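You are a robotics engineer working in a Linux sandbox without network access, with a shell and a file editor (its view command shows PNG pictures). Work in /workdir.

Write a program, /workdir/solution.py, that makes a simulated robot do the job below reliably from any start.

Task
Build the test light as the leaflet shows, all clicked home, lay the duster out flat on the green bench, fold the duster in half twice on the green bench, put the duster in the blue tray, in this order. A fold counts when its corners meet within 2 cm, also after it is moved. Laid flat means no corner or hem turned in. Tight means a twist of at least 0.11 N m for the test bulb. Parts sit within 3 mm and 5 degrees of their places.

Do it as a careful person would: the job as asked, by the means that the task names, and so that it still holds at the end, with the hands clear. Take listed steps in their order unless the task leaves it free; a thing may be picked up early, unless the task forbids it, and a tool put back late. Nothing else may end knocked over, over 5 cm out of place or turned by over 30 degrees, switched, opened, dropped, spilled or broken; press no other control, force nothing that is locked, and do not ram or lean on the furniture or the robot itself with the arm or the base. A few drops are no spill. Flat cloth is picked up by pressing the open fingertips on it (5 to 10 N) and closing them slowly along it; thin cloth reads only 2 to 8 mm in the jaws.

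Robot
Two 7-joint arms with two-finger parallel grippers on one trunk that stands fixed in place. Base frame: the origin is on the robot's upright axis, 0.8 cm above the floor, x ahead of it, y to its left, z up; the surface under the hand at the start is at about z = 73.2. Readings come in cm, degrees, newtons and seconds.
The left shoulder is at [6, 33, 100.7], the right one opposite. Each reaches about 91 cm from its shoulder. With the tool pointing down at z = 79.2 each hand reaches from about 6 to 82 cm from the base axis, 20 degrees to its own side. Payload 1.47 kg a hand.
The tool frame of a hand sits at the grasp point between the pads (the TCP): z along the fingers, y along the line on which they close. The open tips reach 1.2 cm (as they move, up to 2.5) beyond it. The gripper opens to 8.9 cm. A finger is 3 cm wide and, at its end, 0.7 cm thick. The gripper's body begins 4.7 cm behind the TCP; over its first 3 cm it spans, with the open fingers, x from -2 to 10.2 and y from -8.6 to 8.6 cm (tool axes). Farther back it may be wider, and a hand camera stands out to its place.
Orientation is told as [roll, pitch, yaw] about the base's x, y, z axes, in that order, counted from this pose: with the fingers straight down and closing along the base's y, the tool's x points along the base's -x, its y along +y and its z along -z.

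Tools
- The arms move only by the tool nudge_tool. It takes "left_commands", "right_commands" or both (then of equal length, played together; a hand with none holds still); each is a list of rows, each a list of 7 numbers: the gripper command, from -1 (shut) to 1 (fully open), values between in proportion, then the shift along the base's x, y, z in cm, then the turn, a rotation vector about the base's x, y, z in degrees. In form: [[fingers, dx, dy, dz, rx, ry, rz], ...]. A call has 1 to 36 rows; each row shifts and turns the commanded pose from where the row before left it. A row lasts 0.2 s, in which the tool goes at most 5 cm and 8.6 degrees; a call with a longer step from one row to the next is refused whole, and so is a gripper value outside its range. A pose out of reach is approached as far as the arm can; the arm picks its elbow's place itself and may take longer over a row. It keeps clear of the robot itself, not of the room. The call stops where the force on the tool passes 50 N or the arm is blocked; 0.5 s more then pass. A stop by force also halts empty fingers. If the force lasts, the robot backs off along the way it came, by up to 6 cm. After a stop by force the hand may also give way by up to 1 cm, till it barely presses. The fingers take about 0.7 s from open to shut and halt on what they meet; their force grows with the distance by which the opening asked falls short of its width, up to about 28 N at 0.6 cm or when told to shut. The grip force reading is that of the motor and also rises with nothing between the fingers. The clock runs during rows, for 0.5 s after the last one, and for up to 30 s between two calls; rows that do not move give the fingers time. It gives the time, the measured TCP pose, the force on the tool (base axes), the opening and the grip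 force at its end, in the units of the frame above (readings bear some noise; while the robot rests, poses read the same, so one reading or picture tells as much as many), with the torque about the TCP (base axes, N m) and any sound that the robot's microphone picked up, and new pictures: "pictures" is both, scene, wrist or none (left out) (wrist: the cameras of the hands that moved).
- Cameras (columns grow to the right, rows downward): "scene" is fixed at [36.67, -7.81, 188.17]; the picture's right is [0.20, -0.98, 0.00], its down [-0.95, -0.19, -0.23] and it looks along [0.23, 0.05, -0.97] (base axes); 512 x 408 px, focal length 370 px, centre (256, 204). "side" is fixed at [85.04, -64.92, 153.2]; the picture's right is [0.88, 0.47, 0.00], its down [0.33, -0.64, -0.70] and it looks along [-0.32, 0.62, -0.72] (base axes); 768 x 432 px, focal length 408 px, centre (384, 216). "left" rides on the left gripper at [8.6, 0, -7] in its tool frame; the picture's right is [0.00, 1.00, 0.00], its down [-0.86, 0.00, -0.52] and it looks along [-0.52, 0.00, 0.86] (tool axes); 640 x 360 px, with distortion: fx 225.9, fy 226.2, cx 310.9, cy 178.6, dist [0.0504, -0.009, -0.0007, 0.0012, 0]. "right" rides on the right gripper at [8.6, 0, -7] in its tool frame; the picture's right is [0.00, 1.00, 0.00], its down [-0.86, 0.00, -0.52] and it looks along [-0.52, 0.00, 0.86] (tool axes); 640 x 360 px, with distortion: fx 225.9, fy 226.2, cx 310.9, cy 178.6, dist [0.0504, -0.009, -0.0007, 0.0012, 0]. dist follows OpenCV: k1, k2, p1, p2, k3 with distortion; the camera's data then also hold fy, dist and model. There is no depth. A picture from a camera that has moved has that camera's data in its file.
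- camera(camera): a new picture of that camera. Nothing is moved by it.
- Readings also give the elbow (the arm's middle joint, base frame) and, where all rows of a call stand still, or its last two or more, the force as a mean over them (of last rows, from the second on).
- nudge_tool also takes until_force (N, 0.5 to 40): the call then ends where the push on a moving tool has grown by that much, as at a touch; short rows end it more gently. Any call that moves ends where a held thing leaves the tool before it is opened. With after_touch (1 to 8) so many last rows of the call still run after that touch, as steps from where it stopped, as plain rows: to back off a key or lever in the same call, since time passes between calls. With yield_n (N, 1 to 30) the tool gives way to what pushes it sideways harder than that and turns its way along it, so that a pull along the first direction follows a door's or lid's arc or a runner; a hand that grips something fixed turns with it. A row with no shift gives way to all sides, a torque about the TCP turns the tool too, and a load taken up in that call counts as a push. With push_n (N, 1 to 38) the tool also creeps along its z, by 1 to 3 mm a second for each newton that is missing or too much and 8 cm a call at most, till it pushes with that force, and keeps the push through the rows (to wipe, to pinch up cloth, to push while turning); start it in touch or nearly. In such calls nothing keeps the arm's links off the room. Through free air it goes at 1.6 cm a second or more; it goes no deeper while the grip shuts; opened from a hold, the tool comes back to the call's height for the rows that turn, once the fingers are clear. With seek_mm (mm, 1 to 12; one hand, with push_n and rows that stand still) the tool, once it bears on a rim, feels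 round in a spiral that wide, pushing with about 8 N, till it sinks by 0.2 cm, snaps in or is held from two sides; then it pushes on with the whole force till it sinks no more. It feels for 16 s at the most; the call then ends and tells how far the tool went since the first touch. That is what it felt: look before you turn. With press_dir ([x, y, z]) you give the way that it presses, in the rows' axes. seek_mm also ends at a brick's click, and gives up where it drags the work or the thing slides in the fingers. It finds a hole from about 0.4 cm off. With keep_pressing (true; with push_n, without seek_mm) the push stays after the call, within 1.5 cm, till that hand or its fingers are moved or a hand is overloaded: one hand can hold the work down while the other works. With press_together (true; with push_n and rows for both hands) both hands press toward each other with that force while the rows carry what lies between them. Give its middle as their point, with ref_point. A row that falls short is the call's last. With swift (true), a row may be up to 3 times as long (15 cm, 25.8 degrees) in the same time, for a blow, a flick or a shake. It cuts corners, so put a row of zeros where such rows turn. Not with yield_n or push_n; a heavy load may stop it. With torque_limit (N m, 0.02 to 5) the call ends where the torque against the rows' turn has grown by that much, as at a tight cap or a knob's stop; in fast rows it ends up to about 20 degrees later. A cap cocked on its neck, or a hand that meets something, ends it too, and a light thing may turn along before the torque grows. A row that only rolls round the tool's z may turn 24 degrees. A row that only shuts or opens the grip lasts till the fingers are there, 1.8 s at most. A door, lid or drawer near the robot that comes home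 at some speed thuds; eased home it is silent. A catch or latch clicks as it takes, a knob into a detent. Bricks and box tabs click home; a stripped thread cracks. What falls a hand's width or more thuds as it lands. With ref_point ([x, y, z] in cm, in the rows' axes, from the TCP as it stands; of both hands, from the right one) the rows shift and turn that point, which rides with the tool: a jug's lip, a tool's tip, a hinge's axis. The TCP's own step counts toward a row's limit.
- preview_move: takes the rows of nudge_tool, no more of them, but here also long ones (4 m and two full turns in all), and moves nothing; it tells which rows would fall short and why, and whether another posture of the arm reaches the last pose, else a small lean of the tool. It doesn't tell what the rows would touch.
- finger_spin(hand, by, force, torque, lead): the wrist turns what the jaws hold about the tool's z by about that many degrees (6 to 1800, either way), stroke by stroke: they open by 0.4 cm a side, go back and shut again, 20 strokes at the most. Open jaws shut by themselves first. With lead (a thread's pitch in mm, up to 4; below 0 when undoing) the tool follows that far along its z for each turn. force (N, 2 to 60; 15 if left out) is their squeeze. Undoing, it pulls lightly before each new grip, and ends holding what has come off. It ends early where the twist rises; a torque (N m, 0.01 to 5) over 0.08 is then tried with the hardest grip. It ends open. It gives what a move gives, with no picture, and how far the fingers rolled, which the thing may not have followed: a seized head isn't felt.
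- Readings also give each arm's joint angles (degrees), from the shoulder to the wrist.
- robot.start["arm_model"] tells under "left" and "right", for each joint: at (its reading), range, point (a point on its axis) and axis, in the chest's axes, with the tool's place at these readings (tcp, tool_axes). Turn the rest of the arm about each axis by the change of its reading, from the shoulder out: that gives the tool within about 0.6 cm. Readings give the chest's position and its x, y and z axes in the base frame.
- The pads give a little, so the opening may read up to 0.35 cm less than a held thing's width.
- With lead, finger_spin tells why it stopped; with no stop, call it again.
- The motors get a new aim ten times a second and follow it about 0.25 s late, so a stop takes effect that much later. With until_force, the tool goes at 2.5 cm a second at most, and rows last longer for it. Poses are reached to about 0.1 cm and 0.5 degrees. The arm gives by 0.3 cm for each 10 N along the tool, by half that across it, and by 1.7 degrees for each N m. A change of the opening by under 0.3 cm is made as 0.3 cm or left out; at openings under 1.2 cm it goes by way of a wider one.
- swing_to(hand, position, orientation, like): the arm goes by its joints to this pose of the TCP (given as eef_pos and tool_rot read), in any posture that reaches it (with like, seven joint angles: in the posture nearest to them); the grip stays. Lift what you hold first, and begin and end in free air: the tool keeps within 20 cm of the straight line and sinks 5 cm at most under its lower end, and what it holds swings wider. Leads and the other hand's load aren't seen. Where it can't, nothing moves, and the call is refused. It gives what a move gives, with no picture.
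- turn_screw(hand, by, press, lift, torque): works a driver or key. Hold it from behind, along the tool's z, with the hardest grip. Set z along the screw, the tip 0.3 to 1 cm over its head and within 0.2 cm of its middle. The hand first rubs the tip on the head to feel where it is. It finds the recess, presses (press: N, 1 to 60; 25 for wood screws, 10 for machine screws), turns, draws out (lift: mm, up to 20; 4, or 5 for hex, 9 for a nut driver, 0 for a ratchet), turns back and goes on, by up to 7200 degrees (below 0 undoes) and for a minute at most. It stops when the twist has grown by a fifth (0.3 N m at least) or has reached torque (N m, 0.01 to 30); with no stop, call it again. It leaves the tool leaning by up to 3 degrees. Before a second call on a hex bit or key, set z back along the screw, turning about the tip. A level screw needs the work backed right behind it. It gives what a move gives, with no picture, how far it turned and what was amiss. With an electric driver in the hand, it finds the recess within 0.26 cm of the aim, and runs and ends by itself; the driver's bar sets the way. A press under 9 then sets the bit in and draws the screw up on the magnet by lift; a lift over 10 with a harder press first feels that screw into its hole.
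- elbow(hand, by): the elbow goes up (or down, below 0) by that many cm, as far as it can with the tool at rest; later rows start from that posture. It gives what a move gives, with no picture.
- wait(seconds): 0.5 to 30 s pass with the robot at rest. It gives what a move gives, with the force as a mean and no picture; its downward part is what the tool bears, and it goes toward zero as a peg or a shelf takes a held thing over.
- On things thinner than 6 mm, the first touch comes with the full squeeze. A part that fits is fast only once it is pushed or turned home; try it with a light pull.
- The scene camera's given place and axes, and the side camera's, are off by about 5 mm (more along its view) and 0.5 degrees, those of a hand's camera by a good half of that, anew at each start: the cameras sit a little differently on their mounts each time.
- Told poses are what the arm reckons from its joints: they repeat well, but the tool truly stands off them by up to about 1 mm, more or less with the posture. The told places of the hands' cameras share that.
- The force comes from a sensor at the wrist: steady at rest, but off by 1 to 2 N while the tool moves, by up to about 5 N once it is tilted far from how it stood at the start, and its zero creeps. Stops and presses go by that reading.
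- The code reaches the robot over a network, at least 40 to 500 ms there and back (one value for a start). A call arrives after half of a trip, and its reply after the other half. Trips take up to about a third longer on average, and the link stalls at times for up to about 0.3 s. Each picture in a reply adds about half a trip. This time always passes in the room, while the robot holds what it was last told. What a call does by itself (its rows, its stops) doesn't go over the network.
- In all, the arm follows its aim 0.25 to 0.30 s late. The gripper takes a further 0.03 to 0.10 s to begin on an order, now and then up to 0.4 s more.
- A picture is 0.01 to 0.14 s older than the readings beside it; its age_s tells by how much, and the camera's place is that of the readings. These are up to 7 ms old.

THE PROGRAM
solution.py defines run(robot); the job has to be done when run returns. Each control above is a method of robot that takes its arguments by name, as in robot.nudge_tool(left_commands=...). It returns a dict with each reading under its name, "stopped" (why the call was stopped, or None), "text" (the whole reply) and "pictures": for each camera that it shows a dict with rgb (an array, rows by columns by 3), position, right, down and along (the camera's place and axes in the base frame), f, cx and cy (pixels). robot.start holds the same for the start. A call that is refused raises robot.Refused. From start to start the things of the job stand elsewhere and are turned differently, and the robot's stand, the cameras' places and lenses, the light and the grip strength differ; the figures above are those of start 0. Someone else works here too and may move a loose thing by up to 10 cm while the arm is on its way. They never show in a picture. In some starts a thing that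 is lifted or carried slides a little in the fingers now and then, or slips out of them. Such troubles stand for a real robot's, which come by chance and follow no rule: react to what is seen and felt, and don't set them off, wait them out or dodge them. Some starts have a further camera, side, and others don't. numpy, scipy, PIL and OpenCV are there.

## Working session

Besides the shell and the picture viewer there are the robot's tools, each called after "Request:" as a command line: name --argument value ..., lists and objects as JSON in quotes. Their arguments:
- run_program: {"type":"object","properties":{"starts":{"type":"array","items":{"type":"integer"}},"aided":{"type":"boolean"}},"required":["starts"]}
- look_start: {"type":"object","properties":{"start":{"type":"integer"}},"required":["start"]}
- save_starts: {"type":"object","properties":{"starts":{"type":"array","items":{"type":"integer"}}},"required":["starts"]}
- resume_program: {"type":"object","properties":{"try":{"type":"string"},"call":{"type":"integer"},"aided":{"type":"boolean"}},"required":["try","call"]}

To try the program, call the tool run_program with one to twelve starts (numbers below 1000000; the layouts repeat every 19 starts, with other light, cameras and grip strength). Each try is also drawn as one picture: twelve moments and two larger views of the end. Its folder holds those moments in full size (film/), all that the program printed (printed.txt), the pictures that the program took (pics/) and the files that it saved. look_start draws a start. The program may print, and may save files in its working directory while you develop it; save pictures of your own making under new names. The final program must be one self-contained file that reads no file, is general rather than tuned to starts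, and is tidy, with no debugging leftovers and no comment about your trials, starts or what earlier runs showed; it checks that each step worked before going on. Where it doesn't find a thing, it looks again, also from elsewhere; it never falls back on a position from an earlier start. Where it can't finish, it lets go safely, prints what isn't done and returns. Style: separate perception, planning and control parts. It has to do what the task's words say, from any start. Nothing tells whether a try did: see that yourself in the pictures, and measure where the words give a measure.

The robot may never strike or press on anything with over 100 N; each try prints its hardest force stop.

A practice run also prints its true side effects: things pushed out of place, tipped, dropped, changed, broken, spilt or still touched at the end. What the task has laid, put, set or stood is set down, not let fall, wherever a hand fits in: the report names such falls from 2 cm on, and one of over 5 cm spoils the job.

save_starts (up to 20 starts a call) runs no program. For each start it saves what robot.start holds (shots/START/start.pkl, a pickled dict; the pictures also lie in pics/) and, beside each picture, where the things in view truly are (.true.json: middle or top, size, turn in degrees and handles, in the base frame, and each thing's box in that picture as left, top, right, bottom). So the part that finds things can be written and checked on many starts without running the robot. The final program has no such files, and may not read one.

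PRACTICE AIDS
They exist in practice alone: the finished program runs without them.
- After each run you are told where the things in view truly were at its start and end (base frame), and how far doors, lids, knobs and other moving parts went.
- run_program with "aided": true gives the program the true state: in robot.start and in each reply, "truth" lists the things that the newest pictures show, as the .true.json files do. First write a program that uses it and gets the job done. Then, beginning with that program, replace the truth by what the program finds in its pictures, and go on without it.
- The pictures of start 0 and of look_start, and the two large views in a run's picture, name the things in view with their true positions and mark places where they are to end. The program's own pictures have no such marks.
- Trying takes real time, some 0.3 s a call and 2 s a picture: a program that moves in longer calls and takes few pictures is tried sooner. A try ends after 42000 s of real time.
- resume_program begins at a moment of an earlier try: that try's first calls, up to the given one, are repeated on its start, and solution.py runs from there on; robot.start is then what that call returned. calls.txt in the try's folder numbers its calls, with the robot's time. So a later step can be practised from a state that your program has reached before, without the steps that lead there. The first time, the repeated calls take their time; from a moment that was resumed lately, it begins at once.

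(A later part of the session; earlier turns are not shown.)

```bash
cd /workdir && cat src/00_head.py src/10_models.py src/20_view.py src/40_arm.py src/60_hand.py dev/hooks.py
```

```text
"""Build the test light, lay the duster flat, fold it twice and put it in the tray.

Lengths are in cm and angles in degrees. Poses are 4x4 matrices. All planning is done in the
work frame: its origin lies on the bench top under the middle of the test light's board,
x points to the back of the bench, y to the left and z up.
"""
import itertools
from dataclasses import dataclass, field

import cv2
import numpy as np
from scipy import ndimage, optimize
from scipy.spatial import cKDTree
from scipy.spatial.transform import Rotation

# ======================================================================================
# Geometry
# ======================================================================================

UP = np.array([0.0, 0.0, 1.0])
TOOL_DOWN = np.diag([-1.0, 1.0, -1.0])


class Failure(Exception):
    """A step of the job can't be finished."""


class Mishap(Exception):
    """One action went wrong; the step may look again and go on."""


def unit(v):
    v = np.asarray(v, float)
    return v / np.maximum(np.linalg.norm(v, axis=-1, keepdims=True), 1e-12)


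def length(v):
    return np.linalg.norm(v, axis=-1)


def wrap(angle):
    return (angle + 180) % 360 - 180


def bearing(v):
    v = np.asarray(v)
    return np.degrees(np.arctan2(v[..., 1], v[..., 0]))


def heading(angle):
    a = np.radians(angle)
    return np.stack([np.cos(a), np.sin(a)], -1)


def at_height(xy, z):
    xy = np.asarray(xy, float)[..., :2]
    return np.concatenate([xy, np.zeros_like(xy[..., :1]) + np.asarray(z)[..., None]], -1)


def turn(vector):
    return Rotation.from_rotvec(np.asarray(vector, float), degrees=True).as_matrix()


def turn_vector(rotation):
    return Rotation.from_matrix(rotation).as_rotvec(degrees=True)


def pose_of(position=(0, 0, 0), rotation=np.eye(3)):
    position, rotation = np.asarray(position, float), np.asarray(rotation, float)
    pose = np.zeros(np.broadcast_shapes(position.shape[:-1], rotation.shape[:-2]) + (4, 4))
    pose[..., :3, :3], pose[..., :3, 3], pose[..., 3, 3] = rotation, position, 1
    return pose


def inverse(pose):
    return np.linalg.inv(pose)


def apply(pose, points):
    return np.asarray(points, float) @ pose[:3, :3].T + pose[:3, 3]


def shifted(pose, offset):
    return pose_of(offset) @ pose


def raised(pose, dz):
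    return shifted(pose, UP * dz)


def attitude(azimuth, lean=(0, 0)):
    """Tool rotation: the camera side faces `azimuth`, the fingers lean by the level vector `lean`."""
    return turn([lean[1], -lean[0], 0]) @ turn(UP * (azimuth + 180)) @ TOOL_DOWN


def azimuth_and_lean(rotation):
    axis = rotation[:3, 2]
    lean = unit(axis[:2]) * np.degrees(np.arctan2(length(axis[:2]), -axis[2]))
    return bearing(turn([-lean[1], lean[0], 0]) @ rotation[:3, 0]), lean


def grid(low, high, step):
    """Points of a level raster, indexed [x, y]."""
    return np.stack(np.meshgrid(*(np.arange(a, b + step / 2, step) for a, b in zip(low, high)), indexing="ij"), -1)


FULL_OPENING = 8.88


def tip_reach(opening):
    """How far the fingertips stand beyond the TCP."""
    return np.interp(opening, [0, 2.2, 3.3, 4.39, 5.5, 6.68, 7.8, 8.88], [2.5, 2.54, 2.48, 2.37, 2.2, 1.96, 1.63, 1.22])


# ======================================================================================
# Perception
# ======================================================================================


class View:
    """One picture with the camera that took it, placed in the work frame."""

    def __init__(self, picture, pose, tool=None, opening=None):
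        self.rgb = np.ascontiguousarray(picture["rgb"])
        self.focal = np.array([picture["f"], picture.get("fy", picture["f"])])
        self.centre = np.array([picture["cx"], picture["cy"]])
        self.distortion = np.array(picture.get("dist", np.zeros(5)), float)
        self.pose, self.tool, self.opening = pose, tool, opening

    @staticmethod
    def told_pose(picture):
        axes = np.column_stack([picture["right"], picture["down"], picture["along"]])
        return pose_of(picture["position"], turn(turn_vector(axes)))

    @property
    def eye(self):
        return self.pose[:3, 3]

    def project(self, points):
        local = (np.asarray(points, float) - self.eye) @ self.pose[:3, :3]
        x, y = np.moveaxis(local[..., :2] / np.maximum(local[..., 2:], 0.2), -1, 0)
        k1, k2, p1, p2, k3 = self.distortion
        r = np.minimum(x * x + y * y, 4)
        gain = 1 + r * (k1 + r * (k2 + r * k3)) + 2 * np.clip(p1 * y + p2 * x, -0.1, 0.1)
        return np.stack([x * gain + p2 * r, y * gain + p1 * r], -1) * self.focal + self.centre

    def rays(self, pixels):
        flat = ((np.asarray(pixels, float) - self.centre) / self.focal).reshape(-1, 1, 2)
        ideal = cv2.undistortPoints(flat, np.eye(3), self.distortion).reshape(np.shape(pixels))
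        return unit(at_height(ideal, 1)) @ self.pose[:3, :3].T

    def on_level(self, pixels, z):
        """Where the pixels' rays meet the level plane at height z."""
        rays = self.rays(pixels)
        return self.eye + rays * (z - self.eye[2]) / np.minimum(rays[..., 2:], -1e-3)

    def sample(self, image, points, outside=0.0):
        """Values of an image of this view at the given points."""
        pixels = self.project(points).astype(np.float32)
        table = pixels.reshape(-1, pixels.shape[-2], 2)
        values = cv2.remap(image, table, None, cv2.INTER_LINEAR, borderValue=(outside,) * 4)
        return values.reshape(pixels.shape[:-1] + image.shape[2:])


class Arm:
    """Kinematics of one arm in the base frame, for many postures at once."""

    def __init__(self, start, side):
        model, chest = start["arm_model"][side], np.array(start["chest position"])
        self.zero = np.array(model["at"])
        self.low, self.high = np.array(model["range"]).T
        self.points, self.axes = np.array(model["point"]) + chest, unit(model["axis"])
        self.tool = pose_of(np.array(model["tcp"]) + chest, turn(turn_vector(np.array(model["tool_axes"]).T)))
        self.shoulder = self.points[0]

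    def chain(self, joints):
        """Tool poses, joint places and joint axes for postures of shape (n, 7)."""
        motion = np.broadcast_to(np.eye(4), (len(joints), 4, 4))
        places, axes = [], []
        for point, axis, angle in zip(self.points, self.axes, (joints - self.zero).T):
            places.append(motion[:, :3, :3] @ point + motion[:, :3, 3])
            axes.append(motion[:, :3, :3] @ axis)
            rotation = turn(angle[:, None] * axis)
            motion = motion @ pose_of(point - rotation @ point, rotation)
        return motion @ self.tool, np.stack(places, 1), np.stack(axes, 1)

    def solve(self, poses):
        """Elbow-up postures for tool poses (n, 4, 4), and which of them are reached with room to spare."""
        joints = np.tile([0.0, 15, 0, 105, 0, 60, 0], (len(poses), 1))
        wrist = poses[:, :3, 3] - 24 * poses[:, :3, 2]
        joints[:, 0] = bearing(wrist - self.shoulder) * np.sign(self.axes[0, 2])
        tool, _, axes = self.chain(joints)
        roll = np.swapaxes(tool[:, :3, :3], 1, 2) @ poses[:, :3, :3]
        sense = np.sign(np.sum(axes[:, 6] * tool[:, :3, 2], 1))
        joints[:, 6] = sense * np.degrees(np.arctan2(roll[:, 1, 0] - roll[:, 0, 1], roll[:, 0, 0] + roll[:, 1, 1]))
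        ease = np.array([1, 1, 0.5, 1, 1, 1, 1])
        for _ in range(16):
            tool, places, axes = self.chain(joints)
            twist = np.radians(turn_vector(poses[:, :3, :3] @ np.swapaxes(tool[:, :3, :3], 1, 2)))
            error = np.concatenate([(poses[:, :3, 3] - tool[:, :3, 3]) / 30, twist], 1)
            rates = np.concatenate([np.cross(axes, tool[:, None, :3, 3] - places) / 30, axes], 2) * ease[:, None]
            normal = rates @ np.swapaxes(rates, 1, 2) + 1e-3 * np.eye(7)
            step = ease * np.degrees(np.linalg.solve(normal, rates @ error[..., None])[..., 0])
            joints += step * np.minimum(1, 20 / (np.abs(step).max(1, keepdims=True) + 1e-9))
        joints[:, [4, 6]] = wrap(joints[:, [4, 6]])
        inside = np.all((joints > self.low + 6) & (joints < self.high - 6), 1)
        return joints, inside & (length(error) < 2e-3) & (joints[:, 3] > 34)


# ======================================================================================
# Control
# ======================================================================================


class Link:
    """The connection to the robot; it keeps the newest readings and the sounds heard."""

    def __init__(self, robot):
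        self.robot, self.reading = robot, robot.start

    def call(self, name, **arguments):
        try:
            reply = getattr(self.robot, name)(**arguments)
        except self.robot.Refused as refusal:
            raise Mishap(f"{name} was refused: {refusal}") from None
        if "left_eef_pos" in reply:
            self.reading = reply
        return reply


class Hand:
    """Moves one hand and takes pictures with its camera, all in the work frame."""

    def __init__(self, link, side):
        self.link, self.side = link, side
        self.arm = Arm(link.robot.start, side)
        self.frame = np.eye(4)
        self.asked = FULL_OPENING
        self.told_mount = inverse(self.pose) @ View.told_pose(link.robot.start["pictures"][side])
        self.mount = self.told_mount
        self.commanded = None

    def read(self, name):
        return np.array(self.link.reading[f"{self.side}_{name}"])

    @property
    def pose(self):
        rotation = Rotation.from_euler("xyz", self.read("tool_rot"), degrees=True).as_matrix() @ TOOL_DOWN
        return inverse(self.frame) @ pose_of(self.read("eef_pos"), rotation)

    @property
    def aim(self):
        """The pose that the next row starts from."""
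        if self.commanded is not None and length(self.commanded[:3, 3] - self.read("eef_pos")) < 0.25:
            return inverse(self.frame) @ self.commanded
        return self.pose

    @property
    def opening(self):
        return float(self.read("gripper_width"))

    @property
    def shoulder(self):
        return apply(inverse(self.frame), self.arm.shoulder)

    def outward(self, point):
        return bearing(np.asarray(point)[..., :2] - self.shoulder[:2])

    def way(self, start, end, step):
        """Poses from start to end, turning the wrist the way round that keeps it off its stops."""
        ends = []
        for pose in (start, end):
            (azimuth, lean), middle = azimuth_and_lean(pose), self.outward(pose[:3, 3])
            ends.append(np.r_[pose[:3, 3], middle + wrap(azimuth - middle), lean])
        change = ends[1] - ends[0]
        count = int(np.ceil(max(1, length(change[:3]) / step, (abs(change[3]) + length(change[4:])) / 8.4)))
        return [pose_of(s[:3], attitude(s[3], s[4:])) for s in np.linspace(*ends, count + 1)[1:]]

    def row(self, start, end, opening=None):
        """One row of a move, in the robot's axes."""
        if opening is not None:
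            self.asked = opening
        shift = self.frame[:3, :3] @ (end[:3, 3] - start[:3, 3])
        twist = self.frame[:3, :3] @ turn_vector(end[:3, :3] @ start[:3, :3].T)
        return [float(v) for v in (np.clip(2 * self.asked / FULL_OPENING - 1, -1, 1), *shift, *twist)]

    def play(self, rows, **options):
        for first in range(0, len(rows), 36):
            reply = self.link.call("nudge_tool", **{f"{self.side}_commands": rows[first:first + 36]}, **options)
            if reply["stopped"] or "push_n" in options:
                self.commanded = None
            if reply["stopped"]:
                break
        return reply

    def move(self, *stations, opening=None, step=4.5, **options):
        """Straight moves through the stations; an unasked stop is a mishap."""
        poses = [self.aim]
        for station in stations:
            poses += self.way(poses[-1], station, step)
        self.commanded = self.frame @ poses[-1]
        reply = self.play([self.row(a, b, opening) for a, b in zip(poses, poses[1:])], **options)
        if reply["stopped"] and not ("until_force" in options and "asked" in reply["stopped"]):
            raise Mishap(reply["stopped"])
        return reply

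    def fingers(self, *openings, **options):
        """Drives the fingers through the openings, a row each, with the hand at rest."""
        return self.play([self.row(np.eye(4), np.eye(4), opening) for opening in openings], **options)

    def swing(self, pose):
        """Goes to the pose by the joints, ending with the elbow up."""
        target = self.commanded = self.frame @ pose
        angles = Rotation.from_matrix(target[:3, :3] @ TOOL_DOWN).as_euler("xyz", degrees=True)
        reply = self.link.call("swing_to", hand=self.side, position=target[:3, 3].tolist(),
                               orientation=angles.tolist(), like=self.arm.solve(target[None])[0][0].tolist())
        if reply["stopped"]:
            raise Mishap(reply["stopped"])

    def view(self):
        picture = self.link.call("camera", camera=self.side)["pictures"][self.side]
        tool = inverse(self.frame) @ View.told_pose(picture) @ inverse(self.told_mount)
        return View(picture, tool @ self.mount, tool, self.opening)



# ---------------- dev hooks ----------------
import os,time,json,glob,pickle
np.set_printoptions(precision=2,suppress=True,linewidth=190)
_T0=time.time(); _LOG=open('log.txt','w') if 'runs' in os.getcwd() else None
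def log(*a): print('%4.0f'%(time.time()-_T0),*a,file=_LOG,flush=True)
def start_id(): return int(os.getcwd().split('start')[-1].split('_')[0])
def shot_truth(i):
    T={}
    for f in glob.glob(f'/workdir/shots/{i}/pics/*.true.json'):
        for t in json.load(open(f))['things']:
            if t['name']=='blue tray' and 'top' not in t: continue
            T[t['name']]=t
    return T
def true_frame(T):
    b=T['green bench']; return pose_of(b['top'],turn(UP*(b['yaw']+90)))@pose_of([-12.39,18.32,0])
TRUTH={}; _N=[0]
_call=Link.call
def _logged(self,name,**kw):
    _N[0]+=1
    try: r=_call(self,name,**kw)
    except Mishap as e: log('   #',_N[0],e); raise
    for t in r.get('truth') or []:
        if t['name']=='blue tray' and 'top' not in t: continue
        TRUTH[t['name']]=t
    if r.get('stopped') and 'asked' not in r['stopped'] and 'seek_mm' not in kw: log('   #',_N[0],name,'STOPPED',r['stopped'])
    return r
Link.call=_logged
_V=[0]
def keep(v,tag,**extra):
    os.makedirs('v',exist_ok=True)
    d=dict(png=cv2.imencode('.png',v.rgb[...,::-1])[1],f=v.focal[0],fy=v.focal[1],cx=v.centre[0],cy=v.centre[1],dist=v.distortion,pose=v.pose,tool=v.tool,opening=v.opening,truth=dict(TRUTH),call=_N[0],**extra)
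    pickle.dump(d,open('v/%03d_%s.pkl'%(_V[0],tag),'wb')); _V[0]+=1
def loadv(f):
    d=pickle.load(open(f,'rb')); d['rgb']=cv2.imdecode(d['png'],1)[...,::-1]; v=View(d,d['pose'],d['tool'],d['opening']); v.d=d; return v
def extra(r): return ' | '.join(l.split('; the commanded')[0] for l in r['text'].split('\n') if not l.startswith(('left_','right_','chest','clock','right joints','left joints','stops so far')))
def fix_start(robot):
    """resume support"""
    d=pickle.load(open(f'/workdir/shots/{start_id()%19}/start.pkl','rb'))
    if 'arm_model' not in robot.start or robot.start.get('clock',1)>0:
        r=robot.wait(seconds=1); r['arm_model']=d['arm_model']
        r['pictures']={c:robot.camera(camera=c)['pictures'][c] for c in('left','right','scene')}
        robot.start=r
def rig(robot):
    fix_start(robot)
    L=Link(robot); T=shot_truth(start_id()); F=true_frame(T); TRUTH.update(T)
    l,r=Hand(L,'left'),Hand(L,'right'); l.frame=r.frame=F
    for h in (l,r): h.asked=0 if h.read('grasp_force')>8 else h.opening
    for t in robot.start.get('truth') or []:
        if t['name']!='blue tray': TRUTH[t['name']]=t
    return L,l,r,F
def tipp(p,R,w): return pose_of(np.array(p,float)-R[:,2]*tip_reach(w),R)
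```

```bash
cd /workdir && ls runs view start0/pics runs/002_start0/pics | head -120; cat dev/e3.py | head -80
```

```text
runs:
002_start0
003_start0
004_start0
004_start17
004_start3
006_start1
006_start10
006_start11
006_start14
006_start17
006_start4
006_start7
006_start9
007_start7
008_start7
009_start7
010_start0
011_start0
012_start0
013_start0
014_start0
015_start0
016_start0
017_start0
018_start0
019_start0
020_start0
021_start0

runs/002_start0/pics:
000_left.json
000_left.png
000_right.json
000_right.png
000_scene.json
000_scene.png
000_side.json
000_side.png
001_right.json
001_right.png
001_scene.json
001_scene.png
002_right.json
002_right.png
003_right.json
003_right.png
004_right.json
004_right.png
005_right.json
005_right.png
006_right.json
006_right.png
008_right.json
008_right.png
010_right.json
010_right.png
011_right.json
011_right.png
013_right.json
013_right.png
014_right.json
014_right.png
015_right.json
015_right.png
016_right.json
016_right.png
018_right.json
018_right.png
019_right.json
019_right.png
020_right.json
020_right.png
022_right.json
022_right.png
023_right.json
023_right.png
024_right.json
024_right.png
025_right.json
025_right.png
027_right.json
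027_right.png
028_right.json
028_right.png
029_right.json
029_right.png
031_right.json
031_right.png
032_right.json
032_right.png

start0/pics:
000_left.json
000_left.png
000_right.json
000_right.png
000_scene.json
000_scene.png
000_side.json
000_side.png

view:
a.png
b.png
c.png
def run(robot):
    L,l,r,F=rig(robot)
    pos=lambda n:apply(inverse(F),TRUTH[n]['centre'])
    def rep(tag,x,n='test bulb'):
        l.view(); log(tag,pos(n)[2:],TRUTH[n]['yaw'],TRUTH[n]['tilt'],'H',pos('bulb holder')[2:],TRUTH['bulb holder']['yaw'],r.pose[:3,3],'F',r.read('wrist_force'),'T',r.read('ft_torque')[2],extra(x)[:90]); return x
    r.fingers(*[0]*8,push_n=1,yield_n=1); rep('open',r.fingers(7,7))
    for rnd in range(2):
        r.move(raised(r.pose,5),pose_of([0,5.5,16],attitude(150))); r.fingers(1.5,1.5); r.commanded=None; r.move(pose_of([0,5.5,14.9],attitude(150)),opening=1.5)
        for i in range(12):
            d=np.r_[[0,5.5]-r.pose[:2,3]-heading(r.outward(r.pose[:2,3]))*.2*(r.read('wrist_force')[2]>2),-.4]
            x=rep('press',r.play([r.row(np.eye(4),pose_of(d/2))]*2))
            if 'snap' in x['text'] or r.read('wrist_force')[2]>41: break
            if TRUTH['test bulb']['tilt']>20: return
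        r.play([r.row(np.eye(4),pose_of(np.r_[heading(30)*.25,.5]))]*6); rep('off',L.reading); r.commanded=None; r.move(raised(r.pose,1.5))
        r.fingers(7,7); r.commanded=None
        r.move(pose_of([0,5.5,11.0],attitude(150))); rep('grip',r.fingers(4.8,0,0))
        x=r.play([r.row(np.eye(4),pose_of(rotation=turn(-UP*5)))]*30,torque_limit=0.07); rep('turn',x)
        for i in range(8):
            x=r.play([r.row(np.eye(4),pose_of(rotation=turn(-UP*4)))]); rep('step',x)
        rep('open',r.fingers(7,7))
```

View /workdir/start0/pics/000_scene.png

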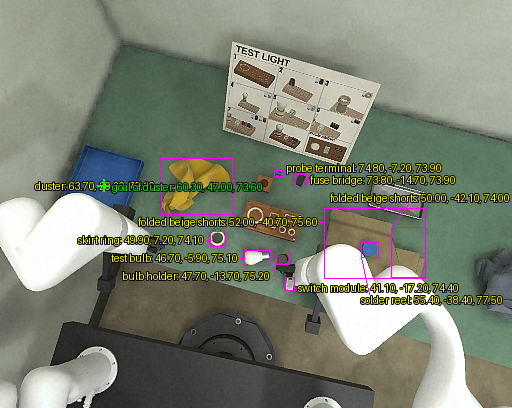

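```bash
cd /workdir && cat dev/mont.py dev/crops.py; python - <<'E'
import cv2,numpy as np
ims=[cv2.imread(f'runs/002_start0/pics/00{i}_right.png') for i in (1,2,3,4,5,6)]
m=np.vstack([np.hstack(ims[i:i+2]) for i in (0,2,4)])
cv2.imwrite('view/a.png',m)
E
```

```text
import cv2, numpy as np, sys
def mont(ims, cols, scale=1.0, labels=None):
    h=max(i.shape[0] for i in ims); w=max(i.shape[1] for i in ims)
    rows=(len(ims)+cols-1)//cols
    out=np.zeros((rows*h,cols*w,3),np.uint8)
    for k,i in enumerate(ims):
        if i.ndim==2: i=cv2.cvtColor(i,cv2.COLOR_GRAY2BGR)
        r,c=divmod(k,cols); out[r*h:r*h+i.shape[0],c*w:c*w+i.shape[1]]=i
        if labels: cv2.putText(out,str(labels[k]),(c*w+4,r*h+16),0,0.55,(0,0,255),2)
    if scale!=1: out=cv2.resize(out,None,fx=scale,fy=scale,interpolation=cv2.INTER_CUBIC if scale>1 else cv2.INTER_AREA)
    return out
if __name__=='__main__':
    out=sys.argv[1]; cols=int(sys.argv[2]); sc=float(sys.argv[3]); fs=sys.argv[4:]
    cv2.imwrite(out,mont([cv2.imread(f) for f in fs],cols,sc,[f[-28:] for f in fs]))
import sys
sys.path.insert(0,'/workdir/dev')
from lib import *
from mont import mont
ims=[]; lab=[]; s=int(sys.argv[2])
for f in sorted(glob.glob(f'/workdir/runs/{sys.argv[1]}/v/*.pkl')):
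    v=loadv(f)
    if 'c' not in v.d: continue
    im=cv2.getRectSubPix(v.rgb[...,::-1].copy(),(s,s),tuple(np.clip(v.project(v.d['c']),0,[639,359]))); ims.append(cv2.resize(im,(240,240),interpolation=cv2.INTER_CUBIC)[::-1,::-1]); lab.append(f.split('/')[-1][:-4])
cv2.imwrite('/workdir/view/a.png',mont(ims,8,1,lab))
```

View /workdir/view/a.png

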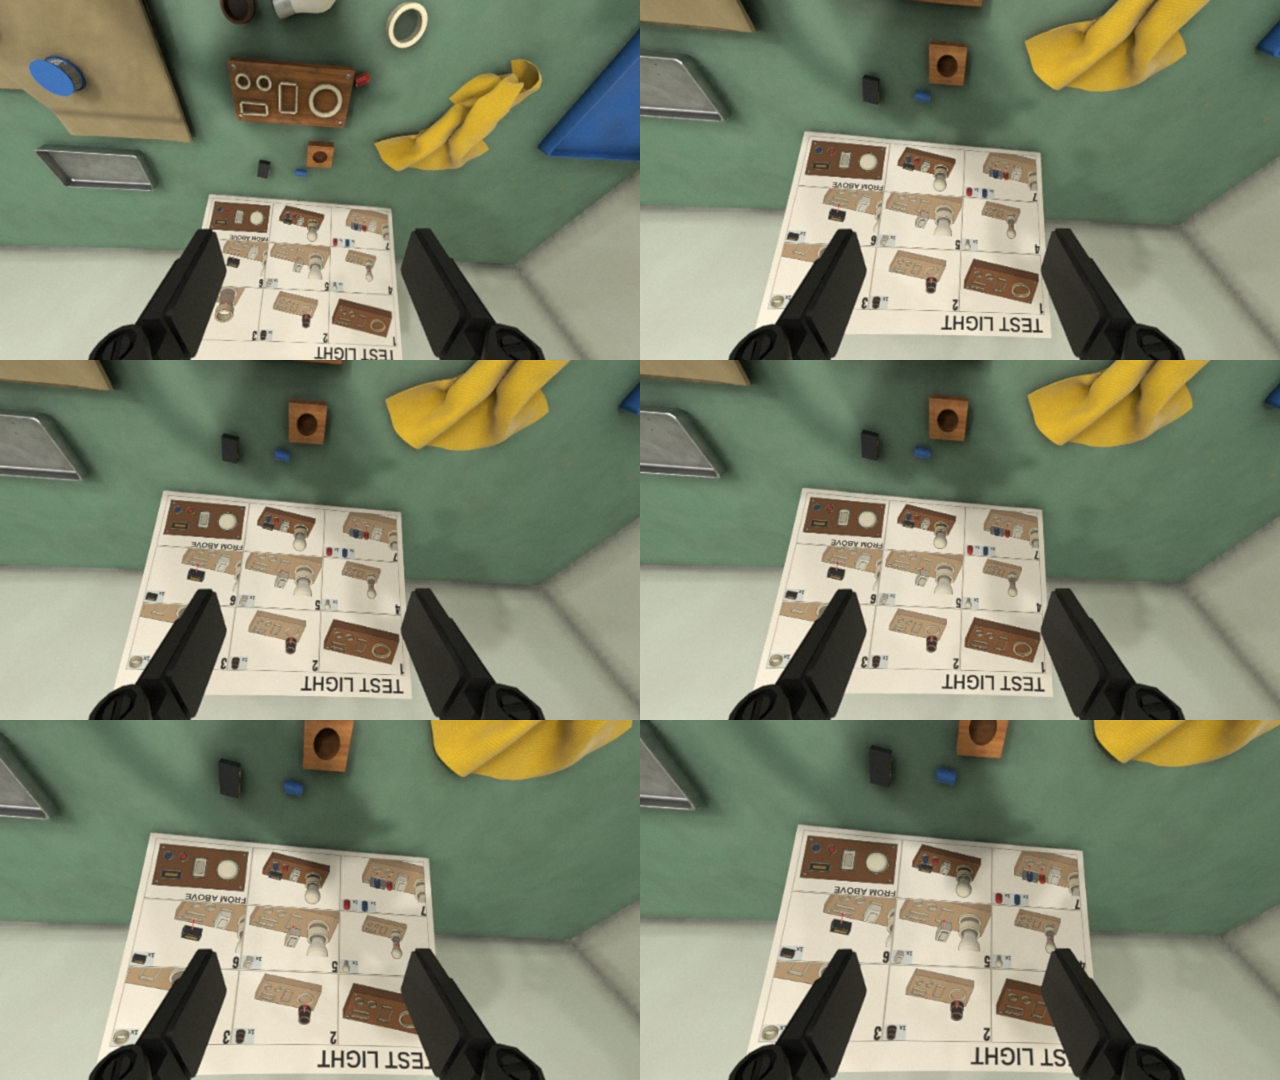

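```bash
cd /workdir && for r in 015 016 017 018; do echo == $r; cut -c1-190 runs/${r}_start0/log.txt | head -40; done
```

```text
== 015
  36 2 open bulb [-0.01  5.57  8.6 ] 132.0 0 tip [0.01 5.52 9.53] w 5.56 F [ 0.1  0.  -0.2] heard: snap
  55    # 3 finger_spin STOPPED it has come off its thread and is still held
  55 4 spin bulb [0.   5.47 8.4 ] -139.0 0 tip [0.04 5.49 9.25] w 4.39 F [-0.2  0.6  0.1] heard: pop | fingers rolled: 270.0 | strokes: 3 | stopped: it has come off its thread and is still h
  55 [0.   5.47 4.2 ] 81.0
  67    # 6 finger_spin STOPPED it has come off its thread and is still held
  68 7 spin bulb [-0.01  5.57  8.4 ] -138.0 0 tip [-0.06  5.54  9.22] w 4.39 F [-0.2 -0.3 -0.2] heard: pop | fingers rolled: 0.0 | strokes: 1 | stopped: it has come off its thread and is sti
  68 [-0.01  5.57  4.2 ] 82.0
  94 10 spin bulb [0.   5.47 8.3 ] -139.0 0 tip [-0.02  5.51  9.53] w 6.47 F [ 0.1 -0.3 -0.2] fingers rolled: 360.0 | strokes: 3
  94 [0.   5.47 4.2 ] 133.0
 125 13 spin bulb [0.   5.47 8.4 ] -139.0 0 tip [-0.06  5.68  9.58] w 6.47 F [ 0.  -0.4 -0.4] fingers rolled: 360.0 | strokes: 3
 125 [0.   5.47 4.4 ] -152.0
 159 16 spin bulb [0.   5.47 8.4 ] -139.0 0 tip [0.09 5.45 9.57] w 6.47 F [-0.1 -0.4 -0.4] fingers rolled: 360.0 | strokes: 3
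 159 [0.   5.47 4.4 ] -151.0
 192 19 spin bulb [0.   5.47 8.4 ] -140.0 0 tip [-0.02  5.45  9.46] w 6.47 F [-0.2 -0.5 -0.4] fingers rolled: 360.0 | strokes: 3
 192 [0.   5.47 4.4 ] -151.0
 207 29 over module [-0.08 -0.55  4.4 ] -94.0 0 tip [-0.03 -0.46  4.08] w 4.0 F [-0.1 -0.4 -0.6] 
 209 31 touch module [ 0.01 -0.44  4.  ] -94.0 0 tip [-0.01 -0.44  3.71] w 4.0 F [-0.4 -0.7 -0.2] stopped in row 5 (right hand): the force on the tool changed by as much as was asked
 233 33 seek module [-0.11 -0.15  3.5 ] -94.0 1 tip [-0.08 -0.15  3.21] w 4.0 F [  2.8 -13.8  10.1] the right tool went since the first touch: [-0.16, 0.32, -0.49]
 240 38 press module [-0.   -0.24  3.5 ] -94.0 1 tip [ 0.16 -0.43  4.56] w 0.0 F [-4.1 -1.3 10.1] 
 242 39 press module [ 0.09 -0.13  3.5 ] -94.0 3 tip [ 0.22 -0.41  4.53] w 0.0 F [-6.2 -3.  17.6] 
 244 40 press module [ 0.09 -0.13  3.5 ] -94.0 3 tip [ 0.21 -0.41  4.51] w 0.0 F [-9.7 -4.8 25.9] 
 247 41 press module [-0.   -0.24  3.4 ] -94.0 0 tip [ 0.08 -0.46  4.42] w 0.0 F [-11.   -5.6  31.9] heard: snap
 248 42 press module [-0.   -0.24  3.4 ] -94.0 0 tip [ 0.09 -0.45  4.41] w 0.0 F [-12.8  -5.6  37.5] 
 250 44 left module [-0.   -0.24  3.4 ] -94.0 0 tip [-0.4  -0.77  5.89] w 0.0 F [-0.1 -0.5 -1. ] 
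 251    # 46 swing_to was refused: it found no way there; nothing moved
== 016
  39 2 yield [0.   5.47 4.2 ] 163.0 0 tcp [0.02 5.49 6.87] [  0.   -0.4 176.5] F [ 2.2  0.9 32.2] T [0.03 0.04 0.02] heard: snap
  44 4 ease [0.   5.47 4.2 ] 163.0 0 tcp [0.02 5.49 6.87] [  0.   -0.5 176.5] F [2.4 0.6 1.4] T [-0.01 -0.01  0.  ] 
  46 6 twist [0.   5.47 4.2 ] 163.0 0 tcp [0.02 5.49 6.87] [  0.   -0.4 176.4] F [3.1 0.3 1.2] T [0.   0.05 0.49] 
  48 8 twist [0.   5.47 4.2 ] 163.0 0 tcp [0.01 5.49 6.87] [  0.   -0.3 175.8] F [3.  0.  1.4] T [0.02 0.03 0.74] 
  50 10 twist [0.   5.47 4.2 ] 163.0 0 tcp [-0.    5.49  6.87] [  0.   -0.3 174.4] F [ 0.4 -0.9  2.5] T [0.01 0.   0.65] 
  51 12 twist [0.   5.47 4.2 ] 163.0 0 tcp [-0.    5.49  6.87] [  0.1  -0.3 173.5] F [ 0.5 -0.3  2.3] T [-0.04  0.    0.64] 
  53 14 twist [0.   5.47 4.2 ] 163.0 0 tcp [-0.    5.49  6.86] [  0.1  -0.2 172.5] F [ 0.5 -0.4  2.6] T [-0.03  0.02  0.57] 
  55 16 twist [0.   5.47 4.2 ] 163.0 0 tcp [0.01 5.49 6.86] [  0.1  -0.2 171.4] F [ 0.4 -0.4  2.7] T [-0.03  0.    0.54] 
  56 18 twist [0.   5.47 4.2 ] 163.0 0 tcp [-0.01  5.49  6.86] [  0.1  -0.5 170.2] F [ 0.7 -0.1  2.8] T [-0.07  0.06  0.46] 
  58 20 twist [0.   5.47 4.2 ] 163.0 0 tcp [-0.    5.49  6.86] [  0.1  -0.5 169.2] F [ 0.6 -0.4  2.9] T [-0.03  0.02  0.52] 
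  59 22 twist [0.   5.47 4.2 ] 163.0 0 tcp [-0.01  5.49  6.85] [  0.   -0.5 168.1] F [ 0.6 -0.6  2.9] T [-0.01  0.04  0.51] 
  61 24 twist [0.   5.47 4.2 ] 163.0 0 tcp [-0.02  5.49  6.85] [  0.   -0.6 167.4] F [ 0.4 -0.5  2.8] T [-0.01  0.01  0.49] 
  63 26 twist [0.   5.47 4.2 ] 163.0 0 tcp [-0.06  5.52  6.86] [ -0.1  -0.6 166.1] F [ 0.1 -0.3  2.8] T [-0.03 -0.01  0.46] 
  65 28 twist [0.   5.47 4.2 ] 163.0 0 tcp [-0.08  5.53  6.85] [ -0.1  -0.6 165.3] F [ 0.2 -0.3  2.8] T [-0.02  0.    0.44] 
  70 30 yield [0.   5.47 4.2 ] 163.0 0 tcp [0.01 5.49 6.46] [  0.1   0.3 163.1] F [ 1.3  0.2 32.4] T [0.03 0.05 0.45] 
  74 32 ease [0.   5.47 4.2 ] 163.0 0 tcp [0.02 5.5  6.47] [  0.2   0.  162.4] F [1.2 0.  0.5] T [0.03 0.02 0.45] 
  76 34 bend [0.   5.47 4.2 ] 163.0 0 tcp [0.02 5.49 6.48] [ -0.1  -0.1 162. ] F [ 0.6  1.8 -0.4] T [-0.02  0.03  0.47] 
  78 36 bend [0.   5.47 4.2 ] 163.0 0 tcp [0.03 5.48 6.48] [ -0.2  -0.3 161.8] F [-0.3  2.8  1.3] T [-0.23  0.04  0.44] 
  79 38 bend [0.   5.47 4.2 ] 163.0 0 tcp [0.02 5.46 6.49] [ -0.5  -0.3 161.7] F [0.  3.8 1.4] T [-0.54  0.15  0.23] 
  81 40 bend [0.   5.47 4.2 ] 163.0 0 tcp [0.03 5.45 6.49] [ -0.8  -0.5 161.5] F [-0.4  3.6  2. ] T [-0.57  0.1   0.2 ] 
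  83 42 bend [0.   5.47 4.2 ] 163.0 0 tcp [0.05 5.44 6.48] [ -1.3  -0.6 161.3] F [1.1 4.2 1.4] T [-0.67  0.14  0.22] 
  84 44 bend [0.   5.47 4.2 ] 163.0 0 tcp [0.05 5.43 6.49] [ -1.7  -0.8 161.3] F [1.6 5.4 1.4] T [-0.78  0.19  0.06] 
  86 46 bend [0.   5.47 4.2 ] 163.0 0 tcp [0.05 5.42 6.5 ] [ -2.1  -1.  161.5] F [1.6 5.5 1.6] T [-0.86  0.19 -0.01] 
  88 48 bend [0.   5.47 4.2 ] 163.0 0 tcp [0.07 5.4  6.51] [ -2.6  -1.4 161.6] F [1.5 6.2 1.5] T [-0.93  0.22  0.05] 
  90 50 bend [0.   5.47 4.2 ] 163.0 0 tcp [0.05 5.39 6.57] [ -3.5  -1.2 161.3] F [3.8 7.1 0.1] T [-0.87  0.19  0.08] 
  91 52 bend [0.   5.47 4.2 ] 163.0 0 tcp [0.05 5.38 6.57] [ -3.8  -1.3 161.4] F [3.6 7.  0.4] T [-0.87  0.19  0.03] 
  93 54 bend [0.   5.47 4.2 ] 163.0 0 tcp [0.05 5.36 6.59] [ -4.5  -1.6 161.5] F [3.7 7.6 0.2] T [-0.8   0.21  0.  ] 
  94 56 bend [0.   5.47 4.2 ] 163.0 0 tcp [0.05 5.34 6.61] [ -5.2  -1.8 161.6] F [2.7 7.2 1.7] T [-0.9   0.2   0.01] 
 102 59 yield [0.   5.47 4.2 ] 163.0 0 tcp [0.35 5.49 6.45] [ -0.4  -0.4 176.7] F [-0.8 -0.8 33.8] T [-0.13  0.09 -0.28] 
 106 61 ease [0.   5.47 4.2 ] 163.0 0 tcp [0.35 5.49 6.45] [ -0.4  -0.4 176.8] F [-0.3 -1.8  2.9] T [-0.24 -0.04 -0.22] 
 108 63 pull [0.   5.47 4.2 ] 163.0 0 tcp [0.34 5.49 6.45] [ -0.4  -0.2 176.8] F [ 4.5  0.1 -1.8] T [-0.28  0.12 -0.15] 
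 110 65 pull [0.   5.47 4.2 ] 163.0 0 tcp [0.34 5.49 6.45] [ -0.4  -0.1 176.7] F [ 5.3  0.3 -3.2] T [-0.24  0.05 -0.12] 
 112 67 pull [0.   5.47 4.2 ] 163.0 0 tcp [0.33 5.49 6.46] [ -0.4  -0.1 176.7] F [ 5.8  0.8 -4.8] T [-0.25  0.02 -0.19] 
 114 69 pull [0.   5.47 4.2 ] 163.0 0 tcp [0.33 5.49 6.46] [ -0.4  -0.1 176.7] F [ 6.6  1.2 -6.3] T [-0.22 -0.02 -0.15] 
 116 71 pull [0.   5.47 4.2 ] 163.0 0 tcp [0.33 5.49 6.46] [ -0.4   0.  176.7] F [ 7.1  1.5 -7.8] T [-0.19 -0.08 -0.18] 
 117 73 pull [0.   5.47 4.2 ] 163.0 0 tcp [0.33 5.49 6.46] [ -0.4   0.  176.7] F [ 8.1  2.  -9.5] T [-0.19 -0.07 -0.2 ] 
 119 75 pull [0.   5.47 4.2 ] 163.0 0 tcp [0.33 5.49 6.46] [ -0.4   0.  176.7] F [ 10.5   3.3 -13.3] T [-0.15 -0.16 -0.14] 
 121 77 pull [0.   5.47 4.2 ] 163.0 0 tcp [0.32 5.49 6.46] [ -0.4   0.1 176.7] F [ 10.6   3.4 -14.3] T [-0.15 -0.21 -0.18] 
 123 79 pull [0.   5.47 4.2 ] 163.0 0 tcp [0.32 5.49 6.46] [ -0.4   0.1 176.7] F [ 11.3   3.9 -15.6] T [-0.2  -0.13 -0.24] 
 125 81 pull [0.   5.47 4.2 ] 163.0 0 tcp [0.32 5.49 6.46] [ -0.4   0.1 176.8] F [ 11.8   3.9 -17.5] T [-0.02 -0.36 -0.07] 
== 017
  24 1 start [0.72 5.22 9.1 ] -143.0 15 H [4.2] 163.0 tcp [ 0.09  5.58 11.81] -154.3 F [ 0.2 -0.1 -0.4] T 0.0 
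  28 4 loose [0.53 5.01 9.1 ] -141.0 13 H [4.2] 163.0 tcp [ 0.03  5.43 11.47] 116.2 F [ 0.1 -0.1 -0.2] T 0.0 
  34 6 loose [0.   5.47 8.7 ] -142.0 0 H [4.2] 163.0 tcp [-0.06  5.4  11.37] -63.7 F [ 0.2 -0.5 -0.1] T 0.0 
  36 8 grip [0.   5.47 8.7 ] -142.0 0 H [4.2] 163.0 tcp [ 0.01  5.45 11.43] -63.8 F [ 0.6  0.2 -0.1] T 0.0 
  38 10 push [0.   5.47 8.7 ] -142.0 0 H [4.2] 163.0 tcp [ 0.02  5.46 11.43] -63.8 F [-0.2 -0.7  9.1] T 0.01 
  43 12 turn [0.   5.47 8.6 ] 155.0 0 H [4.2] 163.0 tcp [-0.04  5.45 11.36] -127.6 F [-1.3 -0.3  8.9] T 0.03 
  47 14 turn [0.   5.47 8.6 ] 91.0 1 H [4.2] 161.0 tcp [-0.06  5.43 11.31] 168.4 F [0.3 0.3 9.6] T 0.03 heard: pop
  53 16 turn [0.   5.47 8.5 ] 26.0 1 H [4.2] 161.0 tcp [-0.03  5.53 11.22] 104.1 F [1.  0.7 9.2] T 0.03 
  62 20 grip [-0.19  5.36  8.7 ] 27.0 2 H [4.5] 162.0 tcp [-0.3   5.31 10.54] -63.9 F [ 0.  -0.1 -0.2] T 0.01 heard: pop
  65 22 push [-0.1   5.47  8.6 ] 27.0 2 H [4.4] 162.0 tcp [-0.18  5.41 10.44] -63.9 F [-0.6 -0.8  8.9] T 0.0 
  71 24 turn [-0.1   5.47  8.5 ] -37.0 1 H [4.4] 150.0 tcp [-0.13  5.45 10.37] -127.9 F [-0.1  0.   9.6] T 0.0 
  76 26 turn [0.   5.47 8.5 ] -101.0 0 H [4.4] 142.0 tcp [-0.07  5.46 10.32] 168.2 F [0.4 0.  9.3] T 0.02 
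  81 28 turn [0.   5.47 8.4 ] -165.0 0 H [4.3] 134.0 tcp [-0.06  5.44 10.28] 104.3 F [-0.5 -0.2 10.3] T 0.0 
  90 32 grip [-0.3   5.45  8.5 ] -165.0 3 H [4.4] 133.0 tcp [-0.35  5.26 10.63] -64.2 F [ 0.  -0.4 -0.2] T 0.0 
  94 34 push [-0.2   5.46  8.5 ] -166.0 3 H [4.4] 133.0 tcp [-0.24  5.35 10.61] -64.2 F [ 0.  -0.4  9. ] T 0.0 
 101 36 turn [-0.1   5.47  8.4 ] 130.0 1 H [4.4] 119.0 tcp [-0.25  5.38 10.52] -128.3 F [-0.7  0.1  9.3] T 0.02 
 105 38 turn [0.   5.47 8.4 ] 92.0 0 H [4.4] 116.0 tcp [-0.24  5.41 10.49] -166.3 F [0.1 0.  0.2] T -0.01 stopped in row 6 (right hand): the torque grew by the amount asked
 106 40 step [0.   5.47 8.4 ] 89.0 0 H [4.4] 113.0 tcp [-0.24  5.42 10.49] -170.0 F [ 0.   0.  -0.3] T 0.0 
 108 42 step [0.   5.47 8.4 ] 85.0 0 H [4.4] 109.0 tcp [-0.22  5.41 10.49] -174.0 F [ 0.1  0.4 -0.4] T 0.0 
 110 44 step [0.   5.47 8.4 ] 80.0 0 H [4.4] 104.0 tcp [-0.23  5.43 10.49] -178.3 F [ 0.2 -0.3 -0.4] T 0.0 
 112 46 step [0.   5.47 8.4 ] 77.0 0 H [4.4] 101.0 tcp [-0.21  5.43 10.49] 177.9 F [ 0.3  0.1 -0.3] T 0.0 
 113 48 step [0.   5.47 8.4 ] 73.0 0 H [4.4] 97.0 tcp [-0.21  5.44 10.48] 173.8 F [ 0.1 -0.1 -0.4] T 0.01 
 115 50 step [0.01 5.37 8.4 ] 69.0 0 H [4.4] 93.0 tcp [-0.19  5.41 10.49] 169.9 F [-0.1  1.3 -0.2] T 0.0 
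 117 52 step [0.01 5.37 8.4 ] 65.0 1 H [4.4] 89.0 tcp [-0.18  5.41 10.49] 166.0 F [-0.8  2.  -0.2] T 0.02 
 119 54 step [0.01 5.37 8.4 ] 61.0 0 H [4.4] 85.0 tcp [-0.19  5.45 10.48] 161.8 F [-0.2  2.1 -0.5] T 0.01 
 121 56 step [0.01 5.37 8.4 ] 57.0 0 H [4.4] 81.0 tcp [-0.18  5.46 10.49] 157.8 F [-0.4  2.  -0.3] T 0.01 
 123 58 step [0.01 5.37 8.4 ] 53.0 1 H [4.4] 77.0 tcp [-0.17  5.48 10.51] 153.9 F [ 0.1  1.5 -0.1] T -0.01 
 125 60 step [0.01 5.37 8.4 ] 49.0 1 H [4.4] 73.0 tcp [-0.19  5.46 10.51] 149.9 F [0.1 1.7 0. ] T 0.01 
 126 62 step [0.01 5.37 8.4 ] 45.0 1 H [4.4] 69.0 tcp [-0.21  5.46 10.52] 145.9 F [ 1.1  2.1 -0.4] T 0.01 
 128 64 step [0.01 5.37 8.4 ] 40.0 1 H [4.4] 64.0 tcp [-0.19  5.46 10.52] 141.8 F [ 1.2  2.2 -0.5] T -0.01 
 131 66 step [0.01 5.37 8.4 ] 37.0 1 H [4.4] 61.0 tcp [-0.16  5.44 10.53] 137.8 F [ 2.2  2.2 -0.4] T 0.02 
 133 68 step [0.01 5.37 8.4 ] 33.0 1 H [4.4] 57.0 tcp [-0.16  5.47 10.52] 133.9 F [ 0.9  1.6 -0.4] T 0.0 
 135 70 step [0.01 5.37 8.4 ] 28.0 1 H [4.4] 52.0 tcp [-0.14  5.47 10.52] 129.7 F [ 1.4  1.5 -0.3] T 0.0 
 137 72 step [0.01 5.37 8.4 ] 25.0 1 H [4.4] 49.0 tcp [-0.14  5.46 10.53] 125.8 F [ 1.3  1.7 -0.3] T 0.0 
 139 74 step [0.01 5.37 8.4 ] 21.0 1 H [4.4] 45.0 tcp [-0.15  5.46 10.53] 121.9 F [ 1.3  1.7 -0.4] T -0.01 
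 142 76 step [0.01 5.27 8.4 ] 16.0 2 H [4.4] 40.0 tcp [-0.15  5.43 10.53] 117.8 F [ 2.2  0.9 -0.1] T 0.01 
 144 78 step [0.01 5.37 8.4 ] 12.0 1 H [4.4] 36.0 tcp [-0.17  5.47 10.53] 113.6 F [ 2.5  1.4 -0.4] T 0.0 
 146 80 step [-0.09  5.27  8.4 ] 8.0 2 H [4.4] 32.0 tcp [-0.18  5.42 10.5 ] 109.6 F [1.8 0.9 1.3] T 0.0 
 148 82 step [-0.09  5.27  8.4 ] 5.0 2 H [4.4] 29.0 tcp [-0.14  5.43 10.5 ] 106.0 F [1.9 0.6 1.2] T 0.02 
 150 84 step [-0.09  5.27  8.4 ] 0.0 2 H [4.4] 24.0 tcp [-0.2   5.43 10.5 ] 101.8 F [2.4 0.4 1.4] T 0.01 
== 018
  22 start [8.7] -142.0 0 H [4.2] 163.0 [ 0.04  5.45 11.44] F [-0.2 -0.6  9.1] T [-0.02  0.04  0.01] 
  24 step [8.7] -150.0 0 H [4.2] 163.0 [ 0.04  5.44 11.43] F [-0.7 -0.4  9.1] T [-0.04 -0.02  0.03] 
  25 step [8.7] -157.0 0 H [4.2] 163.0 [ 0.04  5.43 11.42] F [-1.1 -0.5  8.8] T [-0.06 -0.01  0.03] 
  27 step [8.7] -166.0 0 H [4.2] 163.0 [ 0.03  5.44 11.41] F [-1.4 -1.6  9.3] T [-0.07  0.    0.02] 
  29 step [8.6] -173.0 0 H [4.2] 163.0 [ 0.02  5.43 11.4 ] F [-0.7 -0.5  9.2] T [-0.05 -0.02  0.03] 
  30 step [8.6] 179.0 0 H [4.2] 163.0 [ 0.01  5.43 11.39] F [-0.6 -1.5  9.4] T [-0.08  0.    0.03] 
  32 step [8.6] 170.0 0 H [4.2] 163.0 [ 0.    5.43 11.35] F [-0.4  0.   7.1] T [-0.04 -0.09  0.02] heard: pop
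  34 step [8.6] 162.0 0 H [4.2] 162.0 [ 0.02  5.47 11.34] F [-0.5 -0.2  6.8] T [-0.05 -0.07  0.02] 
  36 step [8.6] 155.0 0 H [4.2] 162.0 [ 0.02  5.46 11.34] F [-0.6  0.   7.5] T [-0.02 -0.03  0.03] 
  37 step [8.6] 147.0 0 H [4.2] 162.0 [ 0.01  5.44 11.33] F [-0.3  0.3  7.4] T [-0.03 -0.04  0.02] 
  39 step [8.6] 139.0 0 H [4.2] 162.0 [ 0.01  5.44 11.32] F [-0.1  0.   6.9] T [-0.04 -0.05  0.02] 
  41 step [8.6] 130.0 0 H [4.2] 162.0 [ 0.    5.44 11.32] F [-0.3  0.   6.9] T [-0.02 -0.02  0.02] 
  43 step [8.6] 123.0 0 H [4.2] 161.0 [ 0.    5.44 11.31] F [-0.3  0.   6.8] T [-0.05 -0.02  0.02] 
  44 step [8.6] 115.0 0 H [4.2] 161.0 [-0.04  5.45 11.3 ] F [-0.5  0.3  7.4] T [-0.12  0.06  0.01] 
  46 step [8.6] 107.0 0 H [4.2] 161.0 [-0.01  5.45 11.32] F [-0.7  0.1  7.3] T [-0.05 -0.03  0.01] 
  48 step [8.6] 98.0 0 H [4.2] 161.0 [-0.04  5.47 11.31] F [-1.5 -0.3  8. ] T [-0.1   0.1   0.01] 
  50 step [8.6] 91.0 0 H [4.2] 161.0 [-0.03  5.47 11.3 ] F [-0.8  0.1  7.5] T [-0.05 -0.02  0.01] 
  52 step [8.5] 83.0 0 H [4.2] 161.0 [-0.04  5.48 11.29] F [-0.5  0.2  7.3] T [-0.09  0.02  0.03] 
  53 step [8.5] 75.0 0 H [4.2] 161.0 [-0.01  5.45 11.29] F [-0.8 -0.6  7.9] T [-0.14  0.12  0.02] 
  55 step [8.5] 67.0 1 H [4.2] 161.0 [-0.04  5.48 11.28] F [-1.5 -0.1  7.9] T [-0.11  0.13  0.02] 
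  57 step [8.5] 59.0 0 H [4.2] 161.0 [-0.02  5.49 11.27] F [-0.3  0.2  5.6] T [-0.06  0.    0.02] 
  59 step [8.5] 51.0 1 H [4.2] 161.0 [-0.04  5.48 11.27] F [-1.2 -0.2  6.2] T [-0.08  0.07  0.02] 
  61 step [8.5] 42.0 1 H [4.2] 161.0 [-0.05  5.5  11.26] F [-1.3  0.3  6.5] T [-0.08  0.18  0.03] 
```

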